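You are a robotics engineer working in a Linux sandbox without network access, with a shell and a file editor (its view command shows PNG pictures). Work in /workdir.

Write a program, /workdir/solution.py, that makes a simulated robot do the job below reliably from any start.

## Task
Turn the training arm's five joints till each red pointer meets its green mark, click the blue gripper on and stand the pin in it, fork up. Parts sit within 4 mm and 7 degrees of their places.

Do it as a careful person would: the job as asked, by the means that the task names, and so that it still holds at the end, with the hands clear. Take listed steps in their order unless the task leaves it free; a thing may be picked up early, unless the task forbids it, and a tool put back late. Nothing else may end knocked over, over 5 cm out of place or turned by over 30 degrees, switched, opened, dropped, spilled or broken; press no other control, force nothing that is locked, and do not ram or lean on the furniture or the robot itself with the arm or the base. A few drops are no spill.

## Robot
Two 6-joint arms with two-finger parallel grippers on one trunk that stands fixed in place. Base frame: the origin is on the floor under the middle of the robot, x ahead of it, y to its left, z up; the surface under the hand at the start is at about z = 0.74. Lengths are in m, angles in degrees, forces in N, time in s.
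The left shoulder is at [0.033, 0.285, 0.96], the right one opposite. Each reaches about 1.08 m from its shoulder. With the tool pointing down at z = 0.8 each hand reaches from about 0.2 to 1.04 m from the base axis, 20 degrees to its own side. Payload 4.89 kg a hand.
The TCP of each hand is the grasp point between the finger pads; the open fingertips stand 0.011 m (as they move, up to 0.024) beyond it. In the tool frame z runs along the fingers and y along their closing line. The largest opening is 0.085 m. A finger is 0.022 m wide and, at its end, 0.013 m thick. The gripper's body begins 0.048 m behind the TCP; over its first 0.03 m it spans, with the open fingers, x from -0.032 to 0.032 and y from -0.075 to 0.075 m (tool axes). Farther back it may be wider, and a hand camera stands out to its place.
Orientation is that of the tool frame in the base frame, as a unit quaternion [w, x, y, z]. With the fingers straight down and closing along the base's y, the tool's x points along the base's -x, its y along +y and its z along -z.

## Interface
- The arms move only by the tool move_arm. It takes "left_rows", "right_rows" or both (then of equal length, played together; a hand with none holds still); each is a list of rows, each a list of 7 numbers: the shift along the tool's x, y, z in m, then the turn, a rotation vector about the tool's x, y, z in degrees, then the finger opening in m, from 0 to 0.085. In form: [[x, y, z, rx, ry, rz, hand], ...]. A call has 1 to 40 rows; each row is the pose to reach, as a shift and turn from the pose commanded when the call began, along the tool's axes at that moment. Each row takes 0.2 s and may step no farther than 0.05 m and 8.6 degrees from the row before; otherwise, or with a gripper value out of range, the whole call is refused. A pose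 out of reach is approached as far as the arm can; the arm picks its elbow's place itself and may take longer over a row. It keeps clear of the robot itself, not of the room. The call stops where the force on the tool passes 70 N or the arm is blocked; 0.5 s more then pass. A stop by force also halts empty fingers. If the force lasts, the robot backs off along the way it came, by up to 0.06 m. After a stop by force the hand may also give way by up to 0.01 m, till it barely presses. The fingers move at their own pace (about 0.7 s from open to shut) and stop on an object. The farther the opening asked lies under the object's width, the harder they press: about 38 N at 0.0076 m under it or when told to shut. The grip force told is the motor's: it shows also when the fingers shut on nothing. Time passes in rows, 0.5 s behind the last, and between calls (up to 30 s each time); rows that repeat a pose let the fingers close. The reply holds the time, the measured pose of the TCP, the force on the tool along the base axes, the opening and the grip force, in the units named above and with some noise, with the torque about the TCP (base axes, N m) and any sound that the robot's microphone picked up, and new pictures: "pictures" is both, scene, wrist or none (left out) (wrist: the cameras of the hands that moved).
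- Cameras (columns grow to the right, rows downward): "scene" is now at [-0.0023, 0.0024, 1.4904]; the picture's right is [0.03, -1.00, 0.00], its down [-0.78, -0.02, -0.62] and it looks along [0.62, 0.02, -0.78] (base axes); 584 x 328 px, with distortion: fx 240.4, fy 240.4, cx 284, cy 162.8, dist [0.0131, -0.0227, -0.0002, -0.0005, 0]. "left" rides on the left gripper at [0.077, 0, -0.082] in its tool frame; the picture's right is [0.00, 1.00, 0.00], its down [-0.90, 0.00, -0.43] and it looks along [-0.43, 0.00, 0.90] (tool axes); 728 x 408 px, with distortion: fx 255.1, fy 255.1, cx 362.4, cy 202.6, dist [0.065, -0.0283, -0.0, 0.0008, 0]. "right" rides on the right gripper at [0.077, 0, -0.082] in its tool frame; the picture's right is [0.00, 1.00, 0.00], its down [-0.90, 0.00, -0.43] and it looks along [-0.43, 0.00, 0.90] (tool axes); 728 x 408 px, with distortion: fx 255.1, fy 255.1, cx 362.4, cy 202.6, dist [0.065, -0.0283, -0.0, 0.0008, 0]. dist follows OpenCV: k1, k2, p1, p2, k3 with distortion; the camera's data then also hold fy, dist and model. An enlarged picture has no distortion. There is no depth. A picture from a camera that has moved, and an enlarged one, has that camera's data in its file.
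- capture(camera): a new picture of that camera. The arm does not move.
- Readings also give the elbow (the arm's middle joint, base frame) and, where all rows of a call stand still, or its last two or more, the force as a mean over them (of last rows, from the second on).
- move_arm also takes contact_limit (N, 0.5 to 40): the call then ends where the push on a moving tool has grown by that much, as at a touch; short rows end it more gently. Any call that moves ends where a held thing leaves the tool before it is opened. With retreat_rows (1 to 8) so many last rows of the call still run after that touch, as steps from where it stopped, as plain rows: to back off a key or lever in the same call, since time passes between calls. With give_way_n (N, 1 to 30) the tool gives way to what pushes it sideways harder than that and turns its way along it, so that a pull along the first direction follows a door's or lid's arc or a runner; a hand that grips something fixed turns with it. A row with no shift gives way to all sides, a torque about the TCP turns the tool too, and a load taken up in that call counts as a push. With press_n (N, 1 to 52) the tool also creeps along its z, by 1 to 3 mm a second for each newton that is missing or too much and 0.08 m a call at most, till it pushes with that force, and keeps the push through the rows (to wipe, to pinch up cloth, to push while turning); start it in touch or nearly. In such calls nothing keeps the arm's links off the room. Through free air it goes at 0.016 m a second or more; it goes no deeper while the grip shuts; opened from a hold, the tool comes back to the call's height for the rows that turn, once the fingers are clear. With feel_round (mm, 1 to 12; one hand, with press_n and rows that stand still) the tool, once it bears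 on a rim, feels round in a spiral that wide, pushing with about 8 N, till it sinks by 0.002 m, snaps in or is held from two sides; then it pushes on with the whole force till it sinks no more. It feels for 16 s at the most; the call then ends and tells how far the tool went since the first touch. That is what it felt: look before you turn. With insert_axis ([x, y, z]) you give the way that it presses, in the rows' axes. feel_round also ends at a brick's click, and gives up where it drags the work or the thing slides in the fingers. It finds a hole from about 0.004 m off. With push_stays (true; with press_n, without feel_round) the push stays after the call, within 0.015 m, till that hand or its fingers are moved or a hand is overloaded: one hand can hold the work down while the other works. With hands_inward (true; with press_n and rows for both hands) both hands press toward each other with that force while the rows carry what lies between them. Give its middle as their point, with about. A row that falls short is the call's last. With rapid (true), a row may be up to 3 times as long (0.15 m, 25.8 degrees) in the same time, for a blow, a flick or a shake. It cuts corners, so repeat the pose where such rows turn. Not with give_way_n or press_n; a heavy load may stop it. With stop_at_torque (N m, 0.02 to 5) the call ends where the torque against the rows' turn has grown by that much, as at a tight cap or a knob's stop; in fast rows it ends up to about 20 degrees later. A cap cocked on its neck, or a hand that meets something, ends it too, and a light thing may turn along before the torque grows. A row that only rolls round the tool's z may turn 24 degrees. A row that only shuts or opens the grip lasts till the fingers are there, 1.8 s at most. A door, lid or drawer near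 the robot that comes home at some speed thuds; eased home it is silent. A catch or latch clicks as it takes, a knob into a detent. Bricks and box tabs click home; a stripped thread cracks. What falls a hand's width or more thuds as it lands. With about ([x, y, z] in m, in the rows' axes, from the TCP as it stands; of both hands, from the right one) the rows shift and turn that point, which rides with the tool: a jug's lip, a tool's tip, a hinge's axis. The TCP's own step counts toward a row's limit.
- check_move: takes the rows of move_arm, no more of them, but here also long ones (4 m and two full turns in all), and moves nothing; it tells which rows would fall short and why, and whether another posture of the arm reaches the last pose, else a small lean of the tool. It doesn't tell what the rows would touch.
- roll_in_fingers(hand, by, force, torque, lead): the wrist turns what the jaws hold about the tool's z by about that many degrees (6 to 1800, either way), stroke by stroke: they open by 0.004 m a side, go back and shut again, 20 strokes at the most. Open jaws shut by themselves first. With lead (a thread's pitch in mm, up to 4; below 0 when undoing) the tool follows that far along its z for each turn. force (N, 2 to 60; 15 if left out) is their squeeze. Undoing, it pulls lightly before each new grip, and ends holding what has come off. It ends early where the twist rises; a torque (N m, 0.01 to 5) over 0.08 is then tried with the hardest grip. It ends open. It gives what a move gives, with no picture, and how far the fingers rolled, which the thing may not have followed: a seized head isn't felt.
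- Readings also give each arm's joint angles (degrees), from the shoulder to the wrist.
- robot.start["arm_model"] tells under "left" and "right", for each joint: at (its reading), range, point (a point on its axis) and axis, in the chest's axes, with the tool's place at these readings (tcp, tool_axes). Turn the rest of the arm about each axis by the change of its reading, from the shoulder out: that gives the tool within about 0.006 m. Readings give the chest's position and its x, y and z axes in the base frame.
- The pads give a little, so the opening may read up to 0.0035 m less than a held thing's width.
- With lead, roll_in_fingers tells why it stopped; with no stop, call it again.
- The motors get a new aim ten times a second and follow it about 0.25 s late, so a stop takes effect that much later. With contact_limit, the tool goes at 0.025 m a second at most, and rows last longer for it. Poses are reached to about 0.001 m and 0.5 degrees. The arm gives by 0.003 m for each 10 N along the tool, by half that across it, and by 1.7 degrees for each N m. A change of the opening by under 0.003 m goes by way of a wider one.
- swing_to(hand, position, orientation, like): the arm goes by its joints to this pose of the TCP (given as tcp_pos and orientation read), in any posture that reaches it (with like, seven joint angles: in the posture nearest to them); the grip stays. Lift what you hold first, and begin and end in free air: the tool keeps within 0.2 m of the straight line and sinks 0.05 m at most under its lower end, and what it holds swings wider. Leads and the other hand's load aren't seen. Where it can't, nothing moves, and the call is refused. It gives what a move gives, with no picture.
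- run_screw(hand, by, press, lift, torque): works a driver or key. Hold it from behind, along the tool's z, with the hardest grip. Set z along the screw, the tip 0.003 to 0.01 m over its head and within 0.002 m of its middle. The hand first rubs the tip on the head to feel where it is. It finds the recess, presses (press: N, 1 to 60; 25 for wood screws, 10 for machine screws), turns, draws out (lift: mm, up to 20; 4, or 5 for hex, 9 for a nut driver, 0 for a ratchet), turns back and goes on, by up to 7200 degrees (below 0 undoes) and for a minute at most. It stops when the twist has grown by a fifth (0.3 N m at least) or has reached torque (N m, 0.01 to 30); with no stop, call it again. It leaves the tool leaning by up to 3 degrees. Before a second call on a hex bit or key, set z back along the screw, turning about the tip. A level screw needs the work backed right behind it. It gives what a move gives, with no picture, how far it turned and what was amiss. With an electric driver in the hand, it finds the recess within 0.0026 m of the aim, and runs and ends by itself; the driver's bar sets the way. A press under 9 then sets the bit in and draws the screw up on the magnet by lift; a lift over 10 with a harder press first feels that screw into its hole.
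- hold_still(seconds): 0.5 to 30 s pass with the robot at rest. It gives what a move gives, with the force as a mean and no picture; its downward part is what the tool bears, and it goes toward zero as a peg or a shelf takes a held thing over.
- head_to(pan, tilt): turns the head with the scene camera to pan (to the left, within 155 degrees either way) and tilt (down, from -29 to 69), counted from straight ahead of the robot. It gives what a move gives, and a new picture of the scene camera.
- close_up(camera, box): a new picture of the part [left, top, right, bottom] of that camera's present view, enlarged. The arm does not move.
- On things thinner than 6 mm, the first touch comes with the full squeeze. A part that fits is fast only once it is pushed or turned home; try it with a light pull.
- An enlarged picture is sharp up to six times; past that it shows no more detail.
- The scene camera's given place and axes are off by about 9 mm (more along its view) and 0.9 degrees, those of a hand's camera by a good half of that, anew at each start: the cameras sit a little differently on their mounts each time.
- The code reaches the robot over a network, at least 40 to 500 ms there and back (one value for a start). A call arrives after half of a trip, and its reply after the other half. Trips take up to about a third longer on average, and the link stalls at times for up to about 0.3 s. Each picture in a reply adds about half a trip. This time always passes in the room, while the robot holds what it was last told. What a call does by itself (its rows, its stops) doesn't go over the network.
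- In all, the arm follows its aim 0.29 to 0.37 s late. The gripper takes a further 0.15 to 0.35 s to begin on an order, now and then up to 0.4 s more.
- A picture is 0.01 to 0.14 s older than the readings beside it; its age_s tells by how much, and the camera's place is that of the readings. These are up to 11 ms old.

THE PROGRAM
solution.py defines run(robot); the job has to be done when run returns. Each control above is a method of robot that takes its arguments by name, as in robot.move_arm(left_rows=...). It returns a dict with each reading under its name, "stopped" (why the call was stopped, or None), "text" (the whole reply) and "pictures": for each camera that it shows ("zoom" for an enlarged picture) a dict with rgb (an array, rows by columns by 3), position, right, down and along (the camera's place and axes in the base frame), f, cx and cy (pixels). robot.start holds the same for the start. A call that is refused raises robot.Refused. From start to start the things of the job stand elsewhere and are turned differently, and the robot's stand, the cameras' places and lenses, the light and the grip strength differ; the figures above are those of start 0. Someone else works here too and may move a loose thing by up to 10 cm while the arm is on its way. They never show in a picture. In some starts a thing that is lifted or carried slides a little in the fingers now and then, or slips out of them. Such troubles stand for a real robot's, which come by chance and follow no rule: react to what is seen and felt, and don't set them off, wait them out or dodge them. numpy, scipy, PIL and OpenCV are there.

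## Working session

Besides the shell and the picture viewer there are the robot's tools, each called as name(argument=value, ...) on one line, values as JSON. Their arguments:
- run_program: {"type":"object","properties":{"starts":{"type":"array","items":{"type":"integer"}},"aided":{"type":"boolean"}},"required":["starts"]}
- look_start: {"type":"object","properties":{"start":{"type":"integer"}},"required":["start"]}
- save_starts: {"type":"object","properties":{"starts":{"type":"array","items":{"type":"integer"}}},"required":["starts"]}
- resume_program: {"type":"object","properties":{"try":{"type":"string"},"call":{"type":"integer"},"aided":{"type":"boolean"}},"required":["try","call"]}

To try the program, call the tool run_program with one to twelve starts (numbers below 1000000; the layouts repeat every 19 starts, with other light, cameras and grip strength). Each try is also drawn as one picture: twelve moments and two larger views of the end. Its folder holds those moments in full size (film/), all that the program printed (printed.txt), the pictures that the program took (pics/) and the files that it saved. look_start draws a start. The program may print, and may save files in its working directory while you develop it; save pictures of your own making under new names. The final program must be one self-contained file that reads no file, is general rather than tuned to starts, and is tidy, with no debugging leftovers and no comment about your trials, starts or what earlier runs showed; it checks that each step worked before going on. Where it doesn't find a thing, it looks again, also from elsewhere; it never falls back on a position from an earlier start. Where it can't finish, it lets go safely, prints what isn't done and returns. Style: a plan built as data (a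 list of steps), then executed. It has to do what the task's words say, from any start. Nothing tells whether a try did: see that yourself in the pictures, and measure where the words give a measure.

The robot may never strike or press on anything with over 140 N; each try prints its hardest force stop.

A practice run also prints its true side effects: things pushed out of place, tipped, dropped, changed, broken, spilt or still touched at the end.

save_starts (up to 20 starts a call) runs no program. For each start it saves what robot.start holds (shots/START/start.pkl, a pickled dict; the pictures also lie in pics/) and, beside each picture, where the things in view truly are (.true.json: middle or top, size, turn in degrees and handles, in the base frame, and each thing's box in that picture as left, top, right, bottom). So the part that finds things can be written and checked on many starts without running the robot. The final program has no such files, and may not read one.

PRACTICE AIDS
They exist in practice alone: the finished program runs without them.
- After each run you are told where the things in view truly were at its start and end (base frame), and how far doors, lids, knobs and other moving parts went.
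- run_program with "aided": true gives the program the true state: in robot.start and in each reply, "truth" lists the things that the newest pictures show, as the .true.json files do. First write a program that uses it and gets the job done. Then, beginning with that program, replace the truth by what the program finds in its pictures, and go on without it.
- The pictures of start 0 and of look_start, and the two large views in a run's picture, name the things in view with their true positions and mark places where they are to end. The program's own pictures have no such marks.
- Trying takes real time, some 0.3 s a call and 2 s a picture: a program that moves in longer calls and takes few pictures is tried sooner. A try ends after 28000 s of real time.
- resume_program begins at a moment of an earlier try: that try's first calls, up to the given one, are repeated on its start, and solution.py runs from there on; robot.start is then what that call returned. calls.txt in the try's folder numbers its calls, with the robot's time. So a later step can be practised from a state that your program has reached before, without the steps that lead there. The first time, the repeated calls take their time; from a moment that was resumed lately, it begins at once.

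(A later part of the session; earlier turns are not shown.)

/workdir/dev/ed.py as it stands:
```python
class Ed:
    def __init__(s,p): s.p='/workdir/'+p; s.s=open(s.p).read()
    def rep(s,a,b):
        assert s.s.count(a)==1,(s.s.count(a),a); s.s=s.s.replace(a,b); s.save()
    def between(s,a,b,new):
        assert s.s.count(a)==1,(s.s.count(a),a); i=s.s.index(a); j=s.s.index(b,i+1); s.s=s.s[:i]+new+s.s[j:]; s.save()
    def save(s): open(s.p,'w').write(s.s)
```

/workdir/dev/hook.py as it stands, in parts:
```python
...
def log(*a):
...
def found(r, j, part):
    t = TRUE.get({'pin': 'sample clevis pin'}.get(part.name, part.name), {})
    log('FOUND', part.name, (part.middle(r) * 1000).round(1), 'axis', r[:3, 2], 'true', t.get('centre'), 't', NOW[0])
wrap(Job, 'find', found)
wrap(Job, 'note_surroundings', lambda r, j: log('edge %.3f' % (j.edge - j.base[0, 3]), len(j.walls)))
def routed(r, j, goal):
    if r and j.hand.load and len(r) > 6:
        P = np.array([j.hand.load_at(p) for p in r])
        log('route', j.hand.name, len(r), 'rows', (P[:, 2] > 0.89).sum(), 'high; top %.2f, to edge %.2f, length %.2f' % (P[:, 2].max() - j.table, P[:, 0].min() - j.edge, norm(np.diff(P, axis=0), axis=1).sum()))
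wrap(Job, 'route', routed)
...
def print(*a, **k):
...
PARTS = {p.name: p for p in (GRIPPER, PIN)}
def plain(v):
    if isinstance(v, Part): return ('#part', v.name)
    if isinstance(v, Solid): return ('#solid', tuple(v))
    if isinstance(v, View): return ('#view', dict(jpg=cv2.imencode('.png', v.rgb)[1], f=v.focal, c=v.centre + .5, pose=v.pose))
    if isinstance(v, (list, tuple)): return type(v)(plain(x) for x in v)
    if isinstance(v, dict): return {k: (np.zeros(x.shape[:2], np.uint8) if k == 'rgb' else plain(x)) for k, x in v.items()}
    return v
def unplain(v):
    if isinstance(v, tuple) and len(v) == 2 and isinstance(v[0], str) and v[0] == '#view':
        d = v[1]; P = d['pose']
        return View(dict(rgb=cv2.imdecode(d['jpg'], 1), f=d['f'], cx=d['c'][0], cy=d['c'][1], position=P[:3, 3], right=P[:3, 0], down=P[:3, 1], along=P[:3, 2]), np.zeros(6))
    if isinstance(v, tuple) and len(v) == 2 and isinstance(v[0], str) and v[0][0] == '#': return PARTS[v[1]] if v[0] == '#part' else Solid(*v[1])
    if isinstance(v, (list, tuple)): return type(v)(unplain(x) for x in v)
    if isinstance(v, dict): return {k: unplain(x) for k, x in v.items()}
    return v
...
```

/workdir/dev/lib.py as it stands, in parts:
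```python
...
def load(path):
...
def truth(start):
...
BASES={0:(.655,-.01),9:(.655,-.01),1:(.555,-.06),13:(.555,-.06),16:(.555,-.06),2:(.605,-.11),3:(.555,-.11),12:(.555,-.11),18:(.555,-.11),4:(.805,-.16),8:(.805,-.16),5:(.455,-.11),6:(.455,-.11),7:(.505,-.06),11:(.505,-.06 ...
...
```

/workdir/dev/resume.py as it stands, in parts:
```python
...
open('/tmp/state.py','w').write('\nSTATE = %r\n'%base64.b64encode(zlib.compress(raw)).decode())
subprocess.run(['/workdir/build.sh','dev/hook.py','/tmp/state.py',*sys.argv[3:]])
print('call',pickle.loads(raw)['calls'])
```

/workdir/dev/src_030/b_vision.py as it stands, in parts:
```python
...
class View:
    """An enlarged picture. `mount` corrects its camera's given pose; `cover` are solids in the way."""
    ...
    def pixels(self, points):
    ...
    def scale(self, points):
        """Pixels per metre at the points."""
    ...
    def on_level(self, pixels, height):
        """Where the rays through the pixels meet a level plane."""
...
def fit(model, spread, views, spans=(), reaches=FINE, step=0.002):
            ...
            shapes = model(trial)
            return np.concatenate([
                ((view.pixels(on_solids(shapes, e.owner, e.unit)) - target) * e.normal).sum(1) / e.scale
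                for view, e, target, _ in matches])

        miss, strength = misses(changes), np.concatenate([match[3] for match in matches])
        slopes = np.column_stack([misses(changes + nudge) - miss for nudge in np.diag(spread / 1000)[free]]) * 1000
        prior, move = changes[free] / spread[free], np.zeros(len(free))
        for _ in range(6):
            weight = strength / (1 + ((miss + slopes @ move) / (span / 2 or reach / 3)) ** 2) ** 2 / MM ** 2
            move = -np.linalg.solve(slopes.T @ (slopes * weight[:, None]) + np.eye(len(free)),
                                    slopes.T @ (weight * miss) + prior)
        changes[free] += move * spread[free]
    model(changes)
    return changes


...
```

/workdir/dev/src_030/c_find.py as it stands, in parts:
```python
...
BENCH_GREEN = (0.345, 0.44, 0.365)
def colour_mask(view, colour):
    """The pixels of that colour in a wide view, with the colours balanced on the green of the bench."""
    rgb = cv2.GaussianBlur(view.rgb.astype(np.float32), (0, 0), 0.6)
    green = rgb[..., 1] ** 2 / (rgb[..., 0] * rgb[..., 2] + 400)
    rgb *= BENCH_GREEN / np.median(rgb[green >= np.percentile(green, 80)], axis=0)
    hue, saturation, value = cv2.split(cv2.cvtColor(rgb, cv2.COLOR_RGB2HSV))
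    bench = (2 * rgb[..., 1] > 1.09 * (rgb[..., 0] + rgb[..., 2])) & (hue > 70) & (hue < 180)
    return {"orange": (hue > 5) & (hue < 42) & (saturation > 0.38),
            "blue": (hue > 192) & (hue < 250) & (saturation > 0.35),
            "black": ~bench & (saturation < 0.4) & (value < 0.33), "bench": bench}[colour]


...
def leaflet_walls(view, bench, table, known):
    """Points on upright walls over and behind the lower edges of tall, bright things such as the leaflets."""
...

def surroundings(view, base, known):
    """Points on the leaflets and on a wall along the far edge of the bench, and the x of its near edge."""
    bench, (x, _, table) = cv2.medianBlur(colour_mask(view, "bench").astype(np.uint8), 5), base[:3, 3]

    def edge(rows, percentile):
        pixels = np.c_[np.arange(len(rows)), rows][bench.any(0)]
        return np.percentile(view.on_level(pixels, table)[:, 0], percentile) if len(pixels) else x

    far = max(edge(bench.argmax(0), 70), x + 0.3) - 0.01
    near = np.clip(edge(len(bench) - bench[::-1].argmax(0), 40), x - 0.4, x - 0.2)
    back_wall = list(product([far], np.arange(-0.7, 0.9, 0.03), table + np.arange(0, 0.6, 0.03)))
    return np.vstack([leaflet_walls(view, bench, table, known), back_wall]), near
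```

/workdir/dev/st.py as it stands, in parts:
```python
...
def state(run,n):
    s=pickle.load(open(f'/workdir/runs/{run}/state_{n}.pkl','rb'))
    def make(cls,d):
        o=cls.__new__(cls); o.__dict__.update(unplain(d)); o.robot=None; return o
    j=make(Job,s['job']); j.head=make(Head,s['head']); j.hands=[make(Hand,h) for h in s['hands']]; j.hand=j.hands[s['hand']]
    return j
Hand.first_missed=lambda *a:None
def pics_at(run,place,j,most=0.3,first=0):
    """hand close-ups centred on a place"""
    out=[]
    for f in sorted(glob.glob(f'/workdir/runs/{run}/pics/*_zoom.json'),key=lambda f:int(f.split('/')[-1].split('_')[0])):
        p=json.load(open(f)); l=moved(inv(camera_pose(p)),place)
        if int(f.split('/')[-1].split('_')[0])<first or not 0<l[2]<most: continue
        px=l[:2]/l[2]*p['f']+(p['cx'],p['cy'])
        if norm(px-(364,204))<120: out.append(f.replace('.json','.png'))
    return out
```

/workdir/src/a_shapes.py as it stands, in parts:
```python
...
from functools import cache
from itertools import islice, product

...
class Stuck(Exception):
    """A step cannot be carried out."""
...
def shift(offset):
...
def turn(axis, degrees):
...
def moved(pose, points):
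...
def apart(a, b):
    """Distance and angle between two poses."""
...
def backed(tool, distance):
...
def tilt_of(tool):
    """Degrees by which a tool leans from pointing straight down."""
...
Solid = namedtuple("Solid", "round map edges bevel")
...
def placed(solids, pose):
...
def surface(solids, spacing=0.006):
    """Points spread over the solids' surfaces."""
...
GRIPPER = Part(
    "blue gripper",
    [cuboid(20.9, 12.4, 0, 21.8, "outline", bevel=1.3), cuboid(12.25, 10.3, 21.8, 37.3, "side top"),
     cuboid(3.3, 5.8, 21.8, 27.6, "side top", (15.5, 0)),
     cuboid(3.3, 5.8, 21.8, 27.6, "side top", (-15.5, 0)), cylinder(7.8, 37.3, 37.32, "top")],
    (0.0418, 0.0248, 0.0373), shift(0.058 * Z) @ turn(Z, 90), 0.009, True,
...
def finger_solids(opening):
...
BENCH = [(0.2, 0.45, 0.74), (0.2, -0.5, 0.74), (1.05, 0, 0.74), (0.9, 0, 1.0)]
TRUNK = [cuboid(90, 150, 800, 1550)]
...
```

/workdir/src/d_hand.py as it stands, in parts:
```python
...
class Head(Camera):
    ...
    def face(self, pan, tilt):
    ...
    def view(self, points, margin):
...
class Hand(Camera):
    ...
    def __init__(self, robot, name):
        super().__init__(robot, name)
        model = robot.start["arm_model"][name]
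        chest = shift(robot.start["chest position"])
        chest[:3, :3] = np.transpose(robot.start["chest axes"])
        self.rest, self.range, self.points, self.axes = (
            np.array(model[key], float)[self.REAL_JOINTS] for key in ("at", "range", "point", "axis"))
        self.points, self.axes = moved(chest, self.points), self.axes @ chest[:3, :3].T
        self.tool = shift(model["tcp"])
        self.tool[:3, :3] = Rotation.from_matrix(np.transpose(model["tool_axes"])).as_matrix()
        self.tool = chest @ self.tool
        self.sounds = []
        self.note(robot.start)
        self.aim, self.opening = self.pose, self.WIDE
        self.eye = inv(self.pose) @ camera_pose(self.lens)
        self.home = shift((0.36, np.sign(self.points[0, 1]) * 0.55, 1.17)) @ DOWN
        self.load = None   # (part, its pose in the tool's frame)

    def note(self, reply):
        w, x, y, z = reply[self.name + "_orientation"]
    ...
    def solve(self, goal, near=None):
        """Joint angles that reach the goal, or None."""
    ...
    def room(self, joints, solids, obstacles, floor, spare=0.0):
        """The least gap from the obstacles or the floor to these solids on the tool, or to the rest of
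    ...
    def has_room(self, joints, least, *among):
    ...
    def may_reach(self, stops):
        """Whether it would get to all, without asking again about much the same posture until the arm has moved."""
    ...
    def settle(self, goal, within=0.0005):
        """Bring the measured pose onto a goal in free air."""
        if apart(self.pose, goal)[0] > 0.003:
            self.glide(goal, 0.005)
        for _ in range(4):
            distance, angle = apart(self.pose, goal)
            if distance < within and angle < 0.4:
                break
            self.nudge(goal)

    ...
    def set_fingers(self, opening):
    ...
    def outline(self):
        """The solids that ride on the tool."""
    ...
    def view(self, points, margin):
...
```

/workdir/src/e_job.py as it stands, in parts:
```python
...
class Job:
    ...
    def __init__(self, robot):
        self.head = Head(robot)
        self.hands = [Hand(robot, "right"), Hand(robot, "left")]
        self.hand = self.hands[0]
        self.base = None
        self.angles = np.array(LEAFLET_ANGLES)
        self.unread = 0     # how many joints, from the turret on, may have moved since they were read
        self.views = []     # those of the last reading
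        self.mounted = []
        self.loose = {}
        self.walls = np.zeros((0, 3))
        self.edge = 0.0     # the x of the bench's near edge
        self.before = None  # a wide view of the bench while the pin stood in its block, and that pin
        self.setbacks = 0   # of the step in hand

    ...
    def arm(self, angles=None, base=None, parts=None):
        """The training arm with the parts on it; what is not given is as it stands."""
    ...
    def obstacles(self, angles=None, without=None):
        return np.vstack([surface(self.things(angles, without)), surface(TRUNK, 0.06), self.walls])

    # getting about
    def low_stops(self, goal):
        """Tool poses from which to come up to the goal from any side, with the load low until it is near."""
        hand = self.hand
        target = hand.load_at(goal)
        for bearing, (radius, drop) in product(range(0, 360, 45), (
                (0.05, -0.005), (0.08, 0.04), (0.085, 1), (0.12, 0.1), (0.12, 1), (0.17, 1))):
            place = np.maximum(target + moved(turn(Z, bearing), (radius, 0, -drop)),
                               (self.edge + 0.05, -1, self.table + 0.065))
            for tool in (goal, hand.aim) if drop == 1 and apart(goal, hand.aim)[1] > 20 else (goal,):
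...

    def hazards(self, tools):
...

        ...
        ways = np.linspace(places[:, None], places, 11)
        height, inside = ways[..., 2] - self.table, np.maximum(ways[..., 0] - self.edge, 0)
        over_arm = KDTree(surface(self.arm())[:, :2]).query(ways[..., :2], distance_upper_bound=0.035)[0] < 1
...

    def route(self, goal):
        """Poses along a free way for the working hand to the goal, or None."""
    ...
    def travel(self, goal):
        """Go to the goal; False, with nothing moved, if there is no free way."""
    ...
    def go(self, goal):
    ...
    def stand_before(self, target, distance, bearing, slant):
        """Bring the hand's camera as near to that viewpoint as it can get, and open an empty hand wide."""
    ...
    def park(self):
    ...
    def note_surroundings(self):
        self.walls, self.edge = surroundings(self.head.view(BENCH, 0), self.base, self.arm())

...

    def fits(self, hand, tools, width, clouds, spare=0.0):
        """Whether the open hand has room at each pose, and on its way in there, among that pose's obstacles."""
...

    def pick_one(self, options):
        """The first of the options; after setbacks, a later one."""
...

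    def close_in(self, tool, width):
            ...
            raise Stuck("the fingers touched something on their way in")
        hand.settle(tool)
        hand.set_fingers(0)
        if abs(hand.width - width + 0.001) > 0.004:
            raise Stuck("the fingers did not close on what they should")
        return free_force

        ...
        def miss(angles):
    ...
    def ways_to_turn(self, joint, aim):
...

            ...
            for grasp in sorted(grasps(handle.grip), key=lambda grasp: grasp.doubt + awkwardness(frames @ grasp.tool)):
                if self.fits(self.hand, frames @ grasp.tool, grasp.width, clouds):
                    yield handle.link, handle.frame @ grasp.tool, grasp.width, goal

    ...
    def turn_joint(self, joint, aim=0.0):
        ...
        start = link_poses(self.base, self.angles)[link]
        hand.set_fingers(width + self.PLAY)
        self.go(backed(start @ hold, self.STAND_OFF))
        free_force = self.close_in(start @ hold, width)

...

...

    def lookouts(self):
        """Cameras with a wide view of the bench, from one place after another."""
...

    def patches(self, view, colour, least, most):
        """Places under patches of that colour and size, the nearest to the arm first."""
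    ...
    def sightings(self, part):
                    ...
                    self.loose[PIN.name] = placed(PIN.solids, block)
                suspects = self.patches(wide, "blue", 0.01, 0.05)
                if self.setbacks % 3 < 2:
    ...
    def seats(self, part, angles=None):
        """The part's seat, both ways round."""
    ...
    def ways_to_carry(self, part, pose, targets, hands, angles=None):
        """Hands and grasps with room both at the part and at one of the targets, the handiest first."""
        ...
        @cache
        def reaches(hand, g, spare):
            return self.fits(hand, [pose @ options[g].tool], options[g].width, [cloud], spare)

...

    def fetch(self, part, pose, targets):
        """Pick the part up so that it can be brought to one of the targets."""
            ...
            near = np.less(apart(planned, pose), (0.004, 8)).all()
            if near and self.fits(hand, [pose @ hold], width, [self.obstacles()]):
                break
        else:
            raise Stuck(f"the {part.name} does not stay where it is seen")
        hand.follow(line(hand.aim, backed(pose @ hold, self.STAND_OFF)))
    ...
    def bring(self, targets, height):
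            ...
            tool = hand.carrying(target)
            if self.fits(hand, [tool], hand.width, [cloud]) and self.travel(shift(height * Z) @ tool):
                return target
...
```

```bash
cd /workdir; grep -E '^(==|FOUND|again|PRINT|grip|   S|SET|route|calib|   missed)' runs/033_start1012/log.txt | sed -n '/click the/,$p' | awk '/^   missed/{n++; if(n>3) next} !/^   missed/{if(n>3)print "   ("n" missed)"; n=0} {print}' | cut -c1-260 | head -48
```

```text
== 17 click the blue gripper on t 397.5 cpu 35 call 205
FOUND blue gripper [ 413.7 -236.4  757.7] axis [0. 0. 1.] true [0.413, -0.237, 0.759] t 407.3
PRINT While trying to click the blue gripper on: the blue gripper is no longer where it was.
== 18 read the joints t 445.0 cpu 44 call 231
== 19 click the blue gripper on t 463.1 cpu 54 call 238
calibrated left [ 455.13 -109.82  739.47    0.      0.      0.  ] [-0.65 -0.11  0.24 -0.4   0.56] [ 0.35 -6.67 -3.41 -0.21  0.06 -0.35]
FOUND blue gripper [ 490.1 -225.1  758.1] axis [0. 0. 1.] true [0.49, -0.225, 0.759] t 750.1
PRINT While trying to click the blue gripper on: the right hand has no free way.
== 20 read the joints t 779.7 cpu 182 call 372
== 21 click the blue gripper on t 789.5 cpu 184 call 379
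FOUND blue gripper [ 489.5 -224.6  757.7] axis [0. 0. 1.] true [0.49, -0.225, 0.759] t 1034.0
PRINT While trying to click the blue gripper on: the right hand has no free way.
== 22 read the joints t 1069.6 cpu 301 call 495
== 23 click the blue gripper on t 1079.2 cpu 303 call 502
   STOPPED stopped in row 31 (right hand): the force on the tool passed its limit at 70 N (the readings are from after the stop); the commanded pose is now the m [-2.5 -0.7  2.3]
   SHORT right 31 [ 790.77 -574.91  875.31  -84.17  120.21   28.54] [ 776.4  -596.2   910.8   -84.55  122.2    33.57] [ -35.3   41.7   70.4   96.2   55.7 -109.6] t: 1224.8 | left_tcp_pos: [0.3575, 0.5508, 1.1699] | left_orientation: [-0.002, -0.001, 1.0, -0.00
PRINT While trying to click the blue gripper on: the right hand was stopped on its way.
== 24 read the joints t 1228.8 cpu 351 call 573
   SHORT right 33 [ 365.28 -104.36 1002.54    0.    159.54    0.  ] [ 365.6  -101.8   988.2     0.16  157.99   -0.48] [ 35.7  -9.9 130.1 138.2 102.9  33.8] t: 1238.8 | left_tcp_pos: [0.3582, 0.5504, 1.1695] | left_orientation: [-0.002, 0.0, 1.0, -0.001] | left
PRINT While trying to read the joints: the right hand was stopped on its way.
== 25 read the joints t 1242.8 cpu 353 call 578
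== 26 click the blue gripper on t 1247.0 cpu 354 call 584
FOUND blue gripper [ 489.8 -224.3  757.7] axis [0. 0. 1.] true [0.49, -0.225, 0.759] t 1426.1
PRINT While trying to click the blue gripper on: the right hand has no free way.
== 27 read the joints t 1453.3 cpu 437 call 670
== 28 click the blue gripper on t 1462.5 cpu 438 call 677
FOUND blue gripper [ 490.  -224.4  757.7] axis [0. 0. 1.] true [0.49, -0.225, 0.759] t 1656.2
PRINT While trying to click the blue gripper on: the right hand has no free way.
== 29 read the joints t 1687.8 cpu 531 call 770
== 30 click the blue gripper on t 1697.0 cpu 533 call 777
FOUND blue gripper [ 489.6 -224.   757.7] axis [0. 0. 1.] true [0.49, -0.225, 0.759] t 1885.6
PRINT While trying to click the blue gripper on: the right hand has no free way.
== 31 read the joints t 1923.7 cpu 634 call 865
== 32 click the blue gripper on t 1933.0 cpu 636 call 872
FOUND blue gripper [ 489.7 -224.5  757.7] axis [0. 0. 1.] true [0.49, -0.225, 0.759] t 2101.1
PRINT While trying to click the blue gripper on: the right hand has no free way.
== 33 read the joints t 2137.6 cpu 724 call 959
== 34 click the blue gripper on t 2147.0 cpu 726 call 966
FOUND blue gripper [ 489.6 -224.5  757.7] axis [0. 0. 1.] true [0.49, -0.225, 0.759] t 2327.9
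PRINT While trying to click the blue gripper on: the right hand has no free way.
== 35 read the joints t 2360.6 cpu 817 call 1052
== 36 click the blue gripper on t 2369.9 cpu 818 call 1059
FOUND blue gripper [ 489.6 -224.4  757.7] axis [0. 0. 1.] true [0.49, -0.225, 0.759] t 2543.4
PRINT While trying to click the blue gripper on: the right hand has no free way.
== 37 read the joints t 2576.3 cpu 900 call 1149
PRINT Not done: click the blue gripper on; stand the pin in the gripper.
```

View /workdir/runs/033_start1012/film.png

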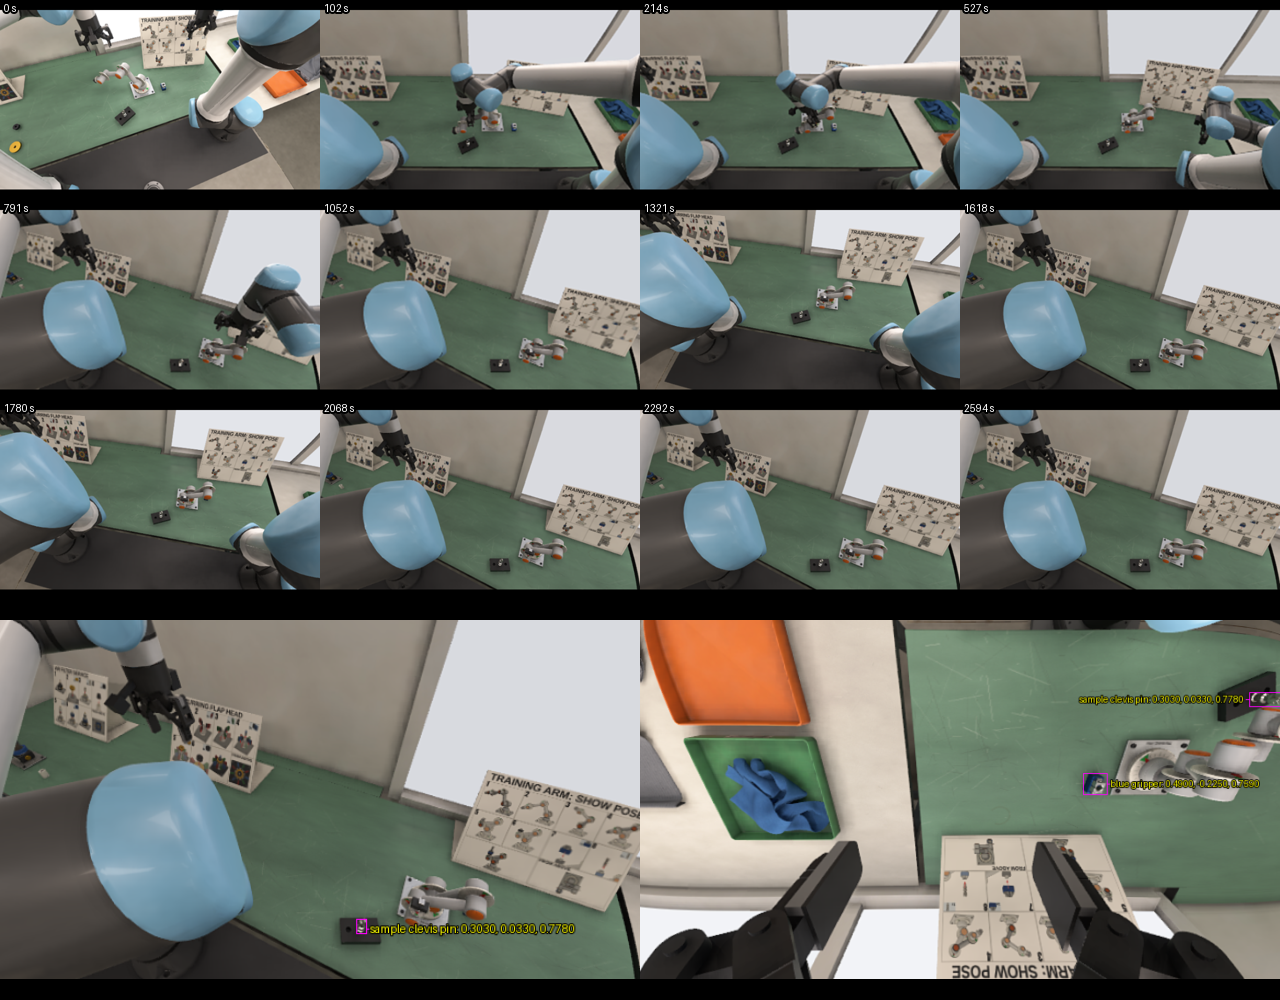

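```bash
cd /workdir && export OMP_NUM_THREADS=1 && cat > /tmp/r.py <<'EOF'
exec(open('/workdir/dev/st.py').read())
import time
j=state('033_start1012',21); h=j.hands[0]; j.hand=h
h.aim=h.pose=h.home; h.joints=h.solve(h.home)
pose=shift((0.4896,-0.2245,j.table))@turn(Z,-6)
j.loose[GRIPPER.name]=placed(GRIPPER.solids,pose)
print('walls near', j.walls[(j.walls[:,2]<0.75)&(j.walls[:,1]<-0.1)][:,:2].round(2)[::6].tolist())
for hand,hold,w in islice(j.ways_to_carry(GRIPPER,pose,j.seats(GRIPPER),j.hands),6):
    j.hand=hand; hand.width=w+j.PLAY
    g=backed(pose@hold,0.06); t=time.time(); q=hand.solve(g)
    r=j.route(g)
    print(hand.name,'tilt %.0f'%tilt_of(g),g[:3,2].round(2),g[:3,0].round(2),w,q.round(),'room %.3f'%hand.room(q,hand.outline(),j.obstacles(),j.table),r and len(r),'%.1fs'%(time.time()-t))
EOF
timeout 500 python3 /tmp/r.py; grep -c missed runs/033_start1012/log.txt; grep missed runs/033_start1012/log.txt | cut -c1-200 | sed -n '1,200p' | awk 'NR%12==1' | head; echo; grep -E '^(==|FOUND|again|PRINT|grip|   S|SET|route|calib|   missed)' runs/033_start41/log.txt | sed -n '/click the/,$p' | awk '/^   missed/{n++; if(n>2) next} !/^   missed/{if(n>2)print "   ("n" missed)"; n=0} {print}' | cut -c1-220 | head -30
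```

```text
walls near [[0.6, -0.17], [0.59, -0.23], [0.57, -0.29], [0.56, -0.34], [0.55, -0.39], [0.54, -0.65], [0.52, -0.49], [0.51, -0.65], [0.64, -0.27], [0.6, -0.43], [0.71, -0.18], [0.68, -0.35], [0.64, -0.5], [0.76, -0.27], [0.72, -0.43], [0.88, -0.7], [0.88, -0.52], [0.88, -0.34], [0.88, -0.16]]
right tilt 0 [ 0.  0. -1.] [-0.1  -0.99 -0.  ] 0.042 [  8.  14. 127. 141.  90. -76.] room 0.006 None 9.3s
right tilt 0 [-0. -0. -1.] [ 0.1   0.99 -0.  ] 0.042 [  8.  14. 127. 141.  90. 104.] room 0.006 None 9.1s
right tilt 0 [ 0.  0. -1.] [-0.1  -0.99 -0.  ] 0.042 [  8.  14. 127. 141.  90. -76.] room 0.006 None 9.1s
right tilt 0 [-0. -0. -1.] [ 0.1   0.99 -0.  ] 0.042 [  8.  14. 127. 141.  90. 104.] room 0.006 None 9.1s
right tilt 0 [ 0.  0. -1.] [-0.1  -0.99 -0.  ] 0.042 [  8.  14. 127. 141.  90. -76.] room 0.006 None 9.2s
right tilt 15 [ 0.03  0.26 -0.97] [-0.1  -0.96 -0.26] 0.042 [ -3.  12. 132. 145.  75. -86.] room 0.010 25 3.9s
0

== 21 click the blue gripper on t 448.9 cpu 41 call 258
FOUND blue gripper [ 495.3 -257.2  757.7] axis [0. 0. 1.] true [0.495, -0.258, 0.759] t 457.3
again [ 495.  -256.4  757.7] axis [0. 0. 1.]
grip right tilt 15 w 0.042 0.0419 F [-2.   0.1  0. ] [ -4.  21. 137. 164.  76. -68.]
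   STOPPED stopped in row 10 (right hand): the held thing left the tool; the commanded pose is now the measured one [-0.5 -0.2  0.4]
   SHORT right 10 [ 494.21 -258.51  799.1   -88.77  141.39   11.8 ] [ 493.6  -258.1   798.9   -88.73  141.44   11.62] [ -4.1  15.6 136.4 157.7  76.  -67.6] t: 496.0 | left_tcp_pos: [0.3599, 0.5494, 1.171] | left_orientat
PRINT While trying to click the blue gripper on: the blue gripper slipped out of the fingers.
== 22 read the joints t 500.0 cpu 49 call 286
== 23 click the blue gripper on t 517.7 cpu 57 call 293
FOUND blue gripper [ 498.  -232.4  751.2] axis [-0.36  0.93  0.  ] true [0.498, -0.233, 0.752] t 551.6
   missed left 0 2 [-48. -26. 106.  79.  90. -48.] [ 66.  61.  72. 137. 150. -95.] : row 13, 14 (row 13: the arm would meet the other arm; short by 0.086 m and 9.0 degrees; no clear posture reaches the last 
   missed left 0 2 [-48. -26. 106.  79.  90. -48.] [  68.   59.   67.  148.  131. -120.] : row 14, 15 (row 14: the arm would meet the other arm; short by 0.082 m and 8.0 degrees; no clear posture reaches the last 
   (4 missed)
again [ 497.8 -232.4  752. ] axis [-0.36  0.93 -0.  ]
grip right tilt 45 w 0.042 0.042 F [-0.9  0.8  0.2] [-14.  30. 121. 121.  55.  45.]
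   STOPPED stopped in row 11 (right hand): the force on the tool changed by as much as was asked; the commanded pose now lies on the row's line, as far along as  [-0.2 -0.7  0.4]
   SHORT right 12 [ 455.4  -364.1   763.91 -100.98 -101.18  -41.71] [ 454.9  -363.8   765.8  -100.88 -101.04  -41.87] [-35.3  22.4 136.7 129.2  54.7  45. ] t: 890.1 | left_tcp_pos: [0.3599, 0.5494, 1.171] | left_orientat
SET ASIDE
== 24 click the blue gripper on t 894.5 cpu 196 call 858
FOUND blue gripper [ 455.7 -345.3  751.2] axis [0. 1. 0.] true [0.455, -0.346, 0.752] t 922.8
again [ 455.2 -345.1  752.1] axis [0. 1. 0.]
grip right tilt 15 w 0.042 0.0421 F [ 0.1  0.  -0.8] [  1.  18. 137. 155. 105.  91.]
route right 33 rows 28 high; top 0.29, to edge 0.09, length 0.50
== 25 read the joints t 1070.7 cpu 237 call 994
== 26 stand the pin in the gripper t 1081.1 cpu 240 call 1001
FOUND pin [499.8  70.6 777. ] axis [0. 0. 1.] true [0.499, 0.07, 0.778] t 1088.9
calibrated left [ 555.34 -109.44  740.06    0.      0.      0.1 ] [-0.45 -0.24  0.31  0.14 -0.07] [-1.66 -3.63 -6.56  0.45  0.14  0.01]
again [500.2  70.1 777. ] axis [0. 0. 1.]
grip left tilt 0 w 0.018 0.0178 F [0.8 1.  1. ] [ 25.  27. 113. 140.  90.  39.]
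route left 15 rows 12 high; top 0.30, to edge 0.14, length 0.31
```

```bash
cd /workdir && export OMP_NUM_THREADS=1 && cat > /tmp/r.py <<'EOF'
exec(open('/workdir/dev/st.py').read())
run='033_start1012'
j=state(run,21)
fs=sorted(glob.glob(f'/workdir/runs/{run}/pics/*_zoom.json'),key=lambda f:int(f.split('/')[-1].split('_')[0]))
ims=[]
for f in fs:
    n=int(f.split('/')[-1].split('_')[0]); p=json.load(open(f))
    if p['f']<520 and len(ims)<40:
        p['rgb']=cv2.imread(f.replace('.json','.png'))[...,::-1]
        head=p['rgb'].shape[1]==584
        v=View(p,j.head.mount if head else j.hands[0].mount)
        P=j.patches(v,'blue',0.01,0.05)
        im=v.rgb[...,::-1].copy()
        for q in P: cv2.circle(im,tuple(int(a) for a in v.pixels(q+0.012*Z)),9,(0,0,255),2)
        cv2.putText(im,str(n),(3,14),0,0.5,(0,0,255),1)
        print(n,round(p['f']),head,np.round(P,2)[:,:2].tolist() if len(P) else '')
        ims.append((n,cv2.resize(im,(584,328))))
pickle.dump(ims,open('/tmp/ims.pkl','wb'))
EOF
timeout 300 python3 /tmp/r.py | head -30
```

```text
5 380 True [[0.4, -0.23], [0.26, -0.37], [0.71, -0.51]]
8 378 True [[0.4, -0.23], [0.26, -0.37], [0.71, -0.51]]
14 475 False [[0.43, -0.22]]
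21 336 False 
28 439 False [[0.43, -0.23]]
35 372 False [[0.41, -0.23]]
42 376 True [[0.41, -0.23], [0.26, -0.37], [0.71, -0.51]]
44 375 True [[0.41, -0.23], [0.26, -0.37], [0.71, -0.51]]
82 476 False [[0.42, -0.23]]
118 403 False 
151 382 False [[0.41, -0.23]]
182 396 False [[0.41, -0.23]]
215 508 False [[0.39, -0.23]]
240 394 False [[0.41, -0.23]]
245 375 True [[0.41, -0.23], [0.26, -0.37], [0.3, -0.5], [0.71, -0.51]]
275 513 False 
280 375 True [[0.26, -0.37], [0.29, -0.5], [0.71, -0.51]]
321 316 True [[0.26, -0.37], [0.75, -0.52], [0.29, 0.39]]
354 501 False 
360 467 False 
366 494 False 
372 426 False 
388 307 True 
394 390 False 
403 388 False [[0.49, -0.22], [0.79, -0.45]]
423 512 False 
429 374 True [[0.26, -0.36], [0.3, -0.52], [0.78, -0.52]]
466 317 True [[0.26, -0.37], [0.35, -0.56], [0.28, 0.39], [0.83, -0.51]]
517 307 True 
523 382 False 
```

```bash
cd /workdir && python3 - <<'EOF'
import pickle,cv2,numpy as np
d=dict(pickle.load(open('/tmp/ims.pkl','rb')))
cv2.imwrite('/tmp/a.png',np.vstack([np.hstack([d[245],d[321]]),np.hstack([d[388],d[403]])]))
EOF
```

```text
(no output)
```

View /tmp/a.png

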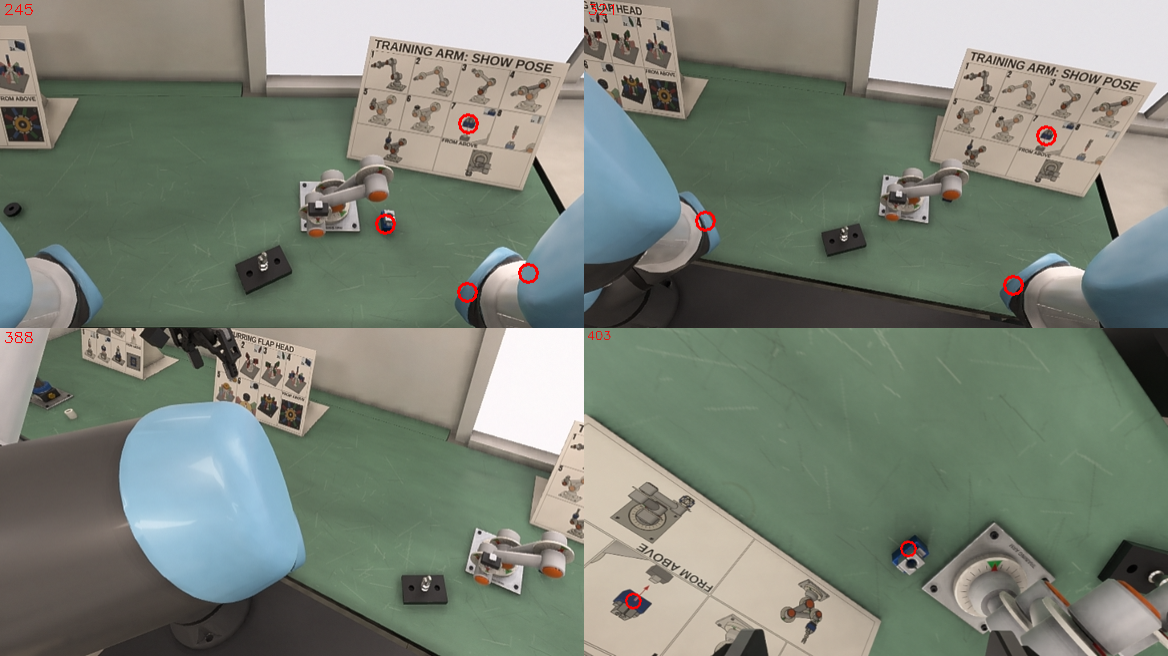

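```bash
cd /workdir && export OMP_NUM_THREADS=1 && cat > /tmp/r.py <<'EOF'
exec(open('/workdir/dev/st.py').read())
import re,os
rows=[]
for d in sorted(glob.glob('/workdir/runs/02[78]_*')+glob.glob('/workdir/runs/03[013]_*')):
    run=d.split('/')[-1]; n=int(run.split('start')[1])%19
    if not os.path.exists(d+'/state_3.pkl'): continue
    j=state(run,3); g=np.array(truth(n)['blue gripper']['centre'][:2])
    fs=sorted(glob.glob(d+'/pics/*_zoom.json'),key=lambda f:int(f.split('/')[-1].split('_')[0]))
    if not fs or j.base is None: continue
    f=fs[0]; p=json.load(open(f)); p['rgb']=cv2.imread(f.replace('.json','.png'))[...,::-1]; v=View(p,j.head.mount)
    rgb = cv2.GaussianBlur(v.rgb.astype(np.float32), (0, 0), 0.6)
    green = rgb[..., 1] ** 2 / (rgb[..., 0] * rgb[..., 2] + 400)
    rgb *= BENCH_GREEN / np.median(rgb[green >= np.percentile(green, 80)], axis=0)
    H,S,V=cv2.split(cv2.cvtColor(rgb, cv2.COLOR_RGB2HSV))
    mask = cv2.morphologyEx(colour_mask(v,'blue').astype(np.uint8), cv2.MORPH_CLOSE, np.ones((3, 3)))
    k,lab,st,c=cv2.connectedComponentsWithStats(mask); P=v.on_level(c,0.752)
    for i in range(1,k):
        size=np.sqrt(st[i,4])/v.scale(P[i]); m=lab==i
        if size<0.006 or P[i,1]>0.6 or P[i,1]<-0.6: continue
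        kind='true' if norm(P[i,:2]-g)<0.04 else 'cap' if P[i,0]<0.42 and abs(P[i,1])>0.3 else 'other'
        rows.append((kind,size,np.median(H[m]),np.percentile(S[m],80),np.median(V[m]),np.sqrt((m&(H>207)).sum())/v.scale(P[i]),np.sqrt((m&(H>207)&(S>0.45)).sum())/v.scale(P[i])))
np.set_printoptions(precision=3,suppress=True)
for kind in('true','cap','other'):
    A=np.array([r[1:] for r in rows if r[0]==kind]); print(kind,len(A)); print(np.percentile(A,[0,5,50,95,100],axis=0))
EOF
timeout 500 python3 /tmp/r.py
```

```text
true 51
[[  0.007 208.023   0.542   0.152   0.007   0.006]
 [  0.008 208.607   0.563   0.187   0.008   0.006]
 [  0.025 210.552   0.808   0.233   0.021   0.019]
 [  0.028 220.867   0.872   0.282   0.024   0.023]
 [  0.03  224.999   0.88    0.36    0.025   0.024]]
cap 230
[[  0.006 193.355   0.351   0.143   0.      0.   ]
 [  0.007 199.248   0.357   0.271   0.      0.   ]
 [  0.047 202.407   0.396   0.599   0.      0.   ]
 [  0.142 204.213   0.425   0.786   0.004   0.   ]
 [  0.196 205.902   0.455   0.976   0.045   0.003]]
other 67
[[  0.006 209.778   0.365   0.013   0.006   0.   ]
 [  0.006 219.532   0.387   0.221   0.006   0.   ]
 [  0.012 223.71    0.437   0.268   0.012   0.003]
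 [  0.016 225.776   0.483   0.291   0.016   0.01 ]
 [  0.017 227.198   0.789   0.298   0.017   0.011]]
```

```bash
cd /workdir && export OMP_NUM_THREADS=1 && python3 - <<'EOF'
exec(open('/workdir/dev/ed.py').read())
e=Ed('src/c_find.py')
e.rep('"blue": (hue > 192) & (hue < 250) & (saturation > 0.35)','"blue": (hue > 198) & (hue < 250) & (saturation > 0.46)')
s=open('src/c_find.py').read()
s=s[:s.index('def surroundings(')]+'''Surroundings = namedtuple("Surroundings", "walls keep_off near right")


def surroundings(view, base, known):
    """Points on the leaflets, points that keep the hands off what lies behind the bench and to its right,
    the x of its near edge and the y of its right one."""
    bench, (x, y, table) = cv2.medianBlur(colour_mask(view, "bench").astype(np.uint8), 5), base[:3, 3]

    def edge(rows, percentile):
        pixels = np.c_[np.arange(len(rows)), rows][bench.any(0)]
        return np.percentile(view.on_level(pixels, table)[:, 0], percentile) if len(pixels) else x

    far = max(edge(bench.argmax(0), 70), x + 0.3) - 0.01
    near = np.clip(edge(len(bench) - bench[::-1].argmax(0), 40), x - 0.4, x - 0.2)
    labels = cv2.connectedComponents(bench)[1]
    top = np.argwhere(labels == np.bincount(labels.ravel(), bench.ravel()).argmax())[:, ::-1]
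    right = min(np.percentile(view.on_level(top, table)[:, 1], 0.2), y - 0.3)
    behind = product([far], np.arange(-0.7, 0.9, 0.03), table + np.arange(0, 0.6, 0.03))
    beside = product(np.arange(near, far, 0.04), right - np.arange(0.02, 0.3, 0.04), [table + 0.07])
    return Surroundings(leaflet_walls(view, bench, table, known), np.array([*behind, *beside]), near, right)
'''
open('src/c_find.py','w').write(s)
e=Ed('src/d_hand.py')
e.rep('''        self.load = None   # (part, its pose in the tool's frame)
''','''        self.load = None      # (part, its pose in the tool's frame)
        self.dead_ends = []   # tool poses to which no way was found since the last grip
''')
e=Ed('src/e_job.py')
e.rep('''        self.walls = np.zeros((0, 3))
        self.edge = 0.0     # the x of the bench's near edge
''','''        self.around = None
''')
e.rep("surface(TRUNK, 0.06), self.walls])","surface(TRUNK, 0.06),\n                          self.around.walls, self.around.keep_off])")
e.rep("(self.edge + 0.05, -1,","(self.around.near + 0.05, -1,")
e.rep("ways[..., 0] - self.edge, 0)","ways[..., 0] - self.around.near, 0)")
e.rep("self.walls, self.edge = surroundings(","self.around = surroundings(")
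e.between('    def fits(self, hand, tools','    def pick_one(','''    def way_in(self, hand, tool, width, cloud, spare=0.0):
        """The joint angles at the stand-off and at the tool's pose, if the open hand has room all the way in."""
        if any(np.less(apart(tool, dead_end), (0.015, 10)).all() for dead_end in hand.dead_ends):
            return None
        fingers, stops = finger_solids(width + self.PLAY), []
        for back in np.linspace(0, self.STAND_OFF, 4):
            stops.append(hand.solve(backed(tool, back), stops[-1] if stops else None))
            if not hand.has_room(stops[-1], 0.0025, fingers, cloud, self.table, spare):
                return None
        return [stops[-1], stops[0]]

    def fits(self, tools, width, clouds):
        """Whether the working hand can get in to each pose, among that pose's obstacles."""
        ways = list(takewhile(bool, (self.way_in(self.hand, tool, width, cloud) for tool, cloud in zip(tools, clouds))))
        return len(ways) == len(tools) and all(map(self.hand.may_reach, ways))

    def approach(self, tool, width):
        """Open the fingers and go to the stand-off; False if there is no free way."""
        self.hand.set_fingers(width + self.PLAY)
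        went = self.travel(backed(tool, self.STAND_OFF))
        if not went:
            self.hand.dead_ends.append(tool)
        return went

''')
e.rep('''        hand.settle(tool)
        hand.set_fingers(0)
''','''        hand.settle(tool)
        hand.set_fingers(0)
        hand.dead_ends.clear()
''')
e.rep("self.fits(self.hand, frames @ grasp.tool,","self.fits(frames @ grasp.tool,")
e.rep('''        hand.set_fingers(width + self.PLAY)
        self.go(backed(start @ hold, self.STAND_OFF))
''','''        if not self.approach(start @ hold, width):
            raise Stuck(f"the {hand.name} hand has no free way")
''')
e.between('''        @cache
        def reaches(hand, g, spare):''','    def fetch(self','''        @cache
        def way(h, g, t, spare):
            """The way in to the target t, or with t None to the part."""
            if spare and not way(h, g, t, 0):
                return None
            place, points = (pose, cloud) if t is None else (targets[t], others)
            return self.way_in(hands[h], place @ options[g].tool, options[g].width, points, spare)

        given = set()
        for spare, (_, h, g, t) in product((0.012, 0.006, 0), rated):
            if (h, g) not in given and way(h, g, None, spare) and way(h, g, t, spare):
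                if all(hands[h].may_reach(way(h, g, end, spare)) for end in (None, t)):
                    given.add((h, g))
                    yield hands[h], options[g].tool, options[g].width

''')
e.rep('''        for _ in range(4):
            choice = (choice and''','''        for _ in range(6):
            choice = (choice and''')
e.rep('''            hand.set_fingers(width + self.PLAY)
            self.go(backed(pose @ hold, self.STAND_OFF))
''','''            if not self.approach(pose @ hold, width):
                continue
''')
e.rep("self.fits(hand, [pose @ hold], width, [self.obstacles()])","self.fits([pose @ hold], width, [self.obstacles()])")
e.rep('raise Stuck(f"the {part.name} does not stay where it is seen")','raise Stuck(f"the fingers do not get to the {part.name}")')
e.rep("self.fits(hand, [tool], hand.width, [cloud])","self.fits([tool], hand.width, [cloud])")
e.between('    def lookouts(self):','    def patches(','''    def head_lookout(self, pan, tilt, aside=0.0):
        self.park()
        self.head.face(pan, tilt)
        return self.head, self.head.view(BENCH + aside * Y, 0)

    def lookouts(self):
        """Cameras with a wide view of the bench, from one place after another."""
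        yield self.head_lookout(0, 50)
        for x, y in ((0, -0.2), (0, 0.2), (-0.15, 0), (0.12, 0.05)):
            spot = moved(self.base, (x, y, 0))
            if self.stand_before(spot, 0.38, -200 * y, 15):
                yield self.hand, self.hand.view(spot, 0.2)
        yield self.head_lookout(10, 60)
        yield self.head_lookout(25, 45, 0.45)

    def on_bench(self, places):
        """Those of the places that are on the bench near the training arm and not behind a leaflet, set down on it."""
        (x, y, z), (walls, _, near, right) = self.base[:3, 3], self.around

        def is_screened(place):
            sight_line = np.linspace((0, 0), place[:2], 80)
            return (norm(walls[walls[:, 2] < z + 0.01, None, :2] - sight_line, axis=2) < 0.02).any()

        return [np.r_[place[:2], z] for place in places
                if near - 0.015 < place[0] < x + 0.45 and right - 0.015 < place[1] < y + 0.7 and not is_screened(place)]

''')
e.rep('self.patches(wide, "blue", 0.01, 0.05)','self.patches(wide, "blue", 0.005, 0.05)')
e=Ed('src/a_shapes.py')
e.rep("islice, product","islice, product, takewhile")
e=Ed('dev/hook.py')
e.rep("log('edge %.3f' % (j.edge - j.base[0, 3]), len(j.walls))","log('edge %.3f %.3f' % (j.around.near - j.base[0, 3], j.around.right - j.base[1, 3]), len(j.around.walls))")
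e.rep("P[:, 0].min() - j.edge","P[:, 0].min() - j.around.near")
e.rep("    if isinstance(v, Solid): return ('#solid', tuple(v))\n","    if isinstance(v, Solid): return ('#solid', tuple(v))\n    if isinstance(v, Surroundings): return ('#around', tuple(v))\n")
for f in ('dev/hook.py','dev/st.py'):
    e=Ed(f); e.rep("return PARTS[v[1]] if v[0] == '#part' else Solid(*v[1])","return PARTS[v[1]] if v[0] == '#part' else (Solid if v[0] == '#solid' else Surroundings)(*v[1])")
e=Ed('dev/st.py')
e.rep("j.hand=j.hands[s['hand']]\n","j.hand=j.hands[s['hand']]\n    if hasattr(j,'walls'): j.around=Surroundings(j.walls[j.walls[:,0]<j.walls[:,0].max()] if len(j.walls) else j.walls,j.walls[-1080:],j.edge if hasattr(j,'edge') else 0.2,-0.6)\n    for h in j.hands: h.dead_ends=getattr(h,'dead_ends',[])\n")
EOF
sed -n 24,40p dev/lib.py; ./build.sh
```

```text
    return out
class Fake:
    class Refused(Exception): pass
    def __init__(s,n): s.start=pickle.load(open(f'/workdir/shots/{n%19}/start.pkl','rb'))
BASES={0:(.655,-.01),9:(.655,-.01),1:(.555,-.06),13:(.555,-.06),16:(.555,-.06),2:(.605,-.11),3:(.555,-.11),12:(.555,-.11),18:(.555,-.11),4:(.805,-.16),8:(.805,-.16),5:(.455,-.11),6:(.455,-.11),7:(.505,-.06),11:(.505,-.06),17:(.505,-.06),10:(.505,-.11),14:(.605,-.01),15:(.555,-.16)}
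def fakejob(n):
    j=Job(Fake(n)); j.base=shift((*BASES[n],0.7393)); t=truth(n); j.edge=j.base[0,3]-0.25
    L=t.get('leaflet') or truth(4)['leaflet']
    P=shift((*L['centre'][:2],0.74))@turn(Z,L['yaw']+90)
    j.walls=moved(P,[(-0.097,y,z) for y in np.arange(-.21,.21,.008) for z in np.arange(0,.3,.015)])
    return j,t
np.set_printoptions(precision=3,suppress=True,linewidth=200)
1844 solution.py
```

```bash
cd /workdir && export OMP_NUM_THREADS=1 && python3 - <<'EOF'
exec(open('/workdir/dev/ed.py').read())
e=Ed('dev/lib.py')
e.rep("; j.edge=j.base[0,3]-0.25\n","\n")
e.rep("    j.walls=moved(P,[(-0.097,y,z) for y in np.arange(-.21,.21,.008) for z in np.arange(0,.3,.015)])\n","    x,y=BASES[n]; j.around=Surroundings(moved(P,[(-0.097,y,z) for y in np.arange(-.21,.21,.008) for z in np.arange(0,.3,.015)]),np.array(list(product(np.arange(x-.264,x+.42,.04),y-0.4-np.arange(.02,.3,.04),[0.81]))),x-0.264,y-0.4)\n")
EOF
cat > /tmp/r.py <<'EOF'
exec(open('/workdir/dev/st.py').read())
import re,os
R=[];miss=[];extra=[]
for d in sorted(glob.glob('/workdir/runs/02[78]_*')+glob.glob('/workdir/runs/03[013]_*')):
    run=d.split('/')[-1]; n=int(run.split('start')[1])%19
    if not os.path.exists(d+'/state_3.pkl'): continue
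    j=state(run,3); g=np.array(truth(n)['blue gripper']['centre'][:2]); b=np.array(truth(n)['sample clevis pin']['centre'][:2])
    fs=sorted(glob.glob(d+'/pics/*_zoom.json'),key=lambda f:int(f.split('/')[-1].split('_')[0]))
    if not fs or j.base is None: continue
    f=fs[0]; p=json.load(open(f)); p['rgb']=cv2.imread(f.replace('.json','.png'))[...,::-1]; v=View(p,j.head.mount)
    j.around=surroundings(v,j.base,j.arm()); R.append((n,round(j.around.right-j.base[1,3],2)))
    P=j.patches(v,'blue',0.005,0.05)
    if not any(norm(q[:2]-g)<0.04 for q in P): miss.append(run)
    if not j.on_bench([np.r_[b,0.74]]) or not j.on_bench([np.r_[g,0.74]]): miss.append('off '+run)
    extra+=[(run,q[:2].round(2).tolist()) for q in P if norm(q[:2]-g)>0.04]
print(sorted(R)); print(miss); print(extra)
EOF
timeout 500 python3 /tmp/r.py | sed 's/np.float64//g'
```

```text
[(0, (-0.54)), (0, (-0.54)), (0, (-0.54)), (1, (-0.54)), (2, (-0.54)), (2, (-0.54)), (2, (-0.54)), (2, (-0.54)), (2, (-0.54)), (3, (-0.55)), (3, (-0.54)), (4, (-0.54)), (4, (-0.54)), (4, (-0.54)), (5, (-0.54)), (5, (-0.53)), (5, (-0.53)), (5, (-0.53)), (6, (-0.54)), (7, (-0.54)), (7, (-0.54)), (7, (-0.54)), (8, (-0.54)), (8, (-0.54)), (8, (-0.54)), (8, (-0.54)), (8, (-0.52)), (9, (-0.55)), (10, (-0.54)), (10, (-0.54)), (11, (-0.53)), (12, (-0.54)), (13, (-0.54)), (13, (-0.54)), (13, (-0.54)), (14, (-0.54)), (14, (-0.54)), (14, (-0.54)), (15, (-0.54)), (15, (-0.54)), (16, (-0.54)), (16, (-0.54)), (16, (-0.54)), (16, (-0.54)), (17, (-0.54)), (18, (-0.54))]
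[]
[('028_start1001', [0.45, 0.19]), ('028_start1001', [0.43, 0.25])]
```

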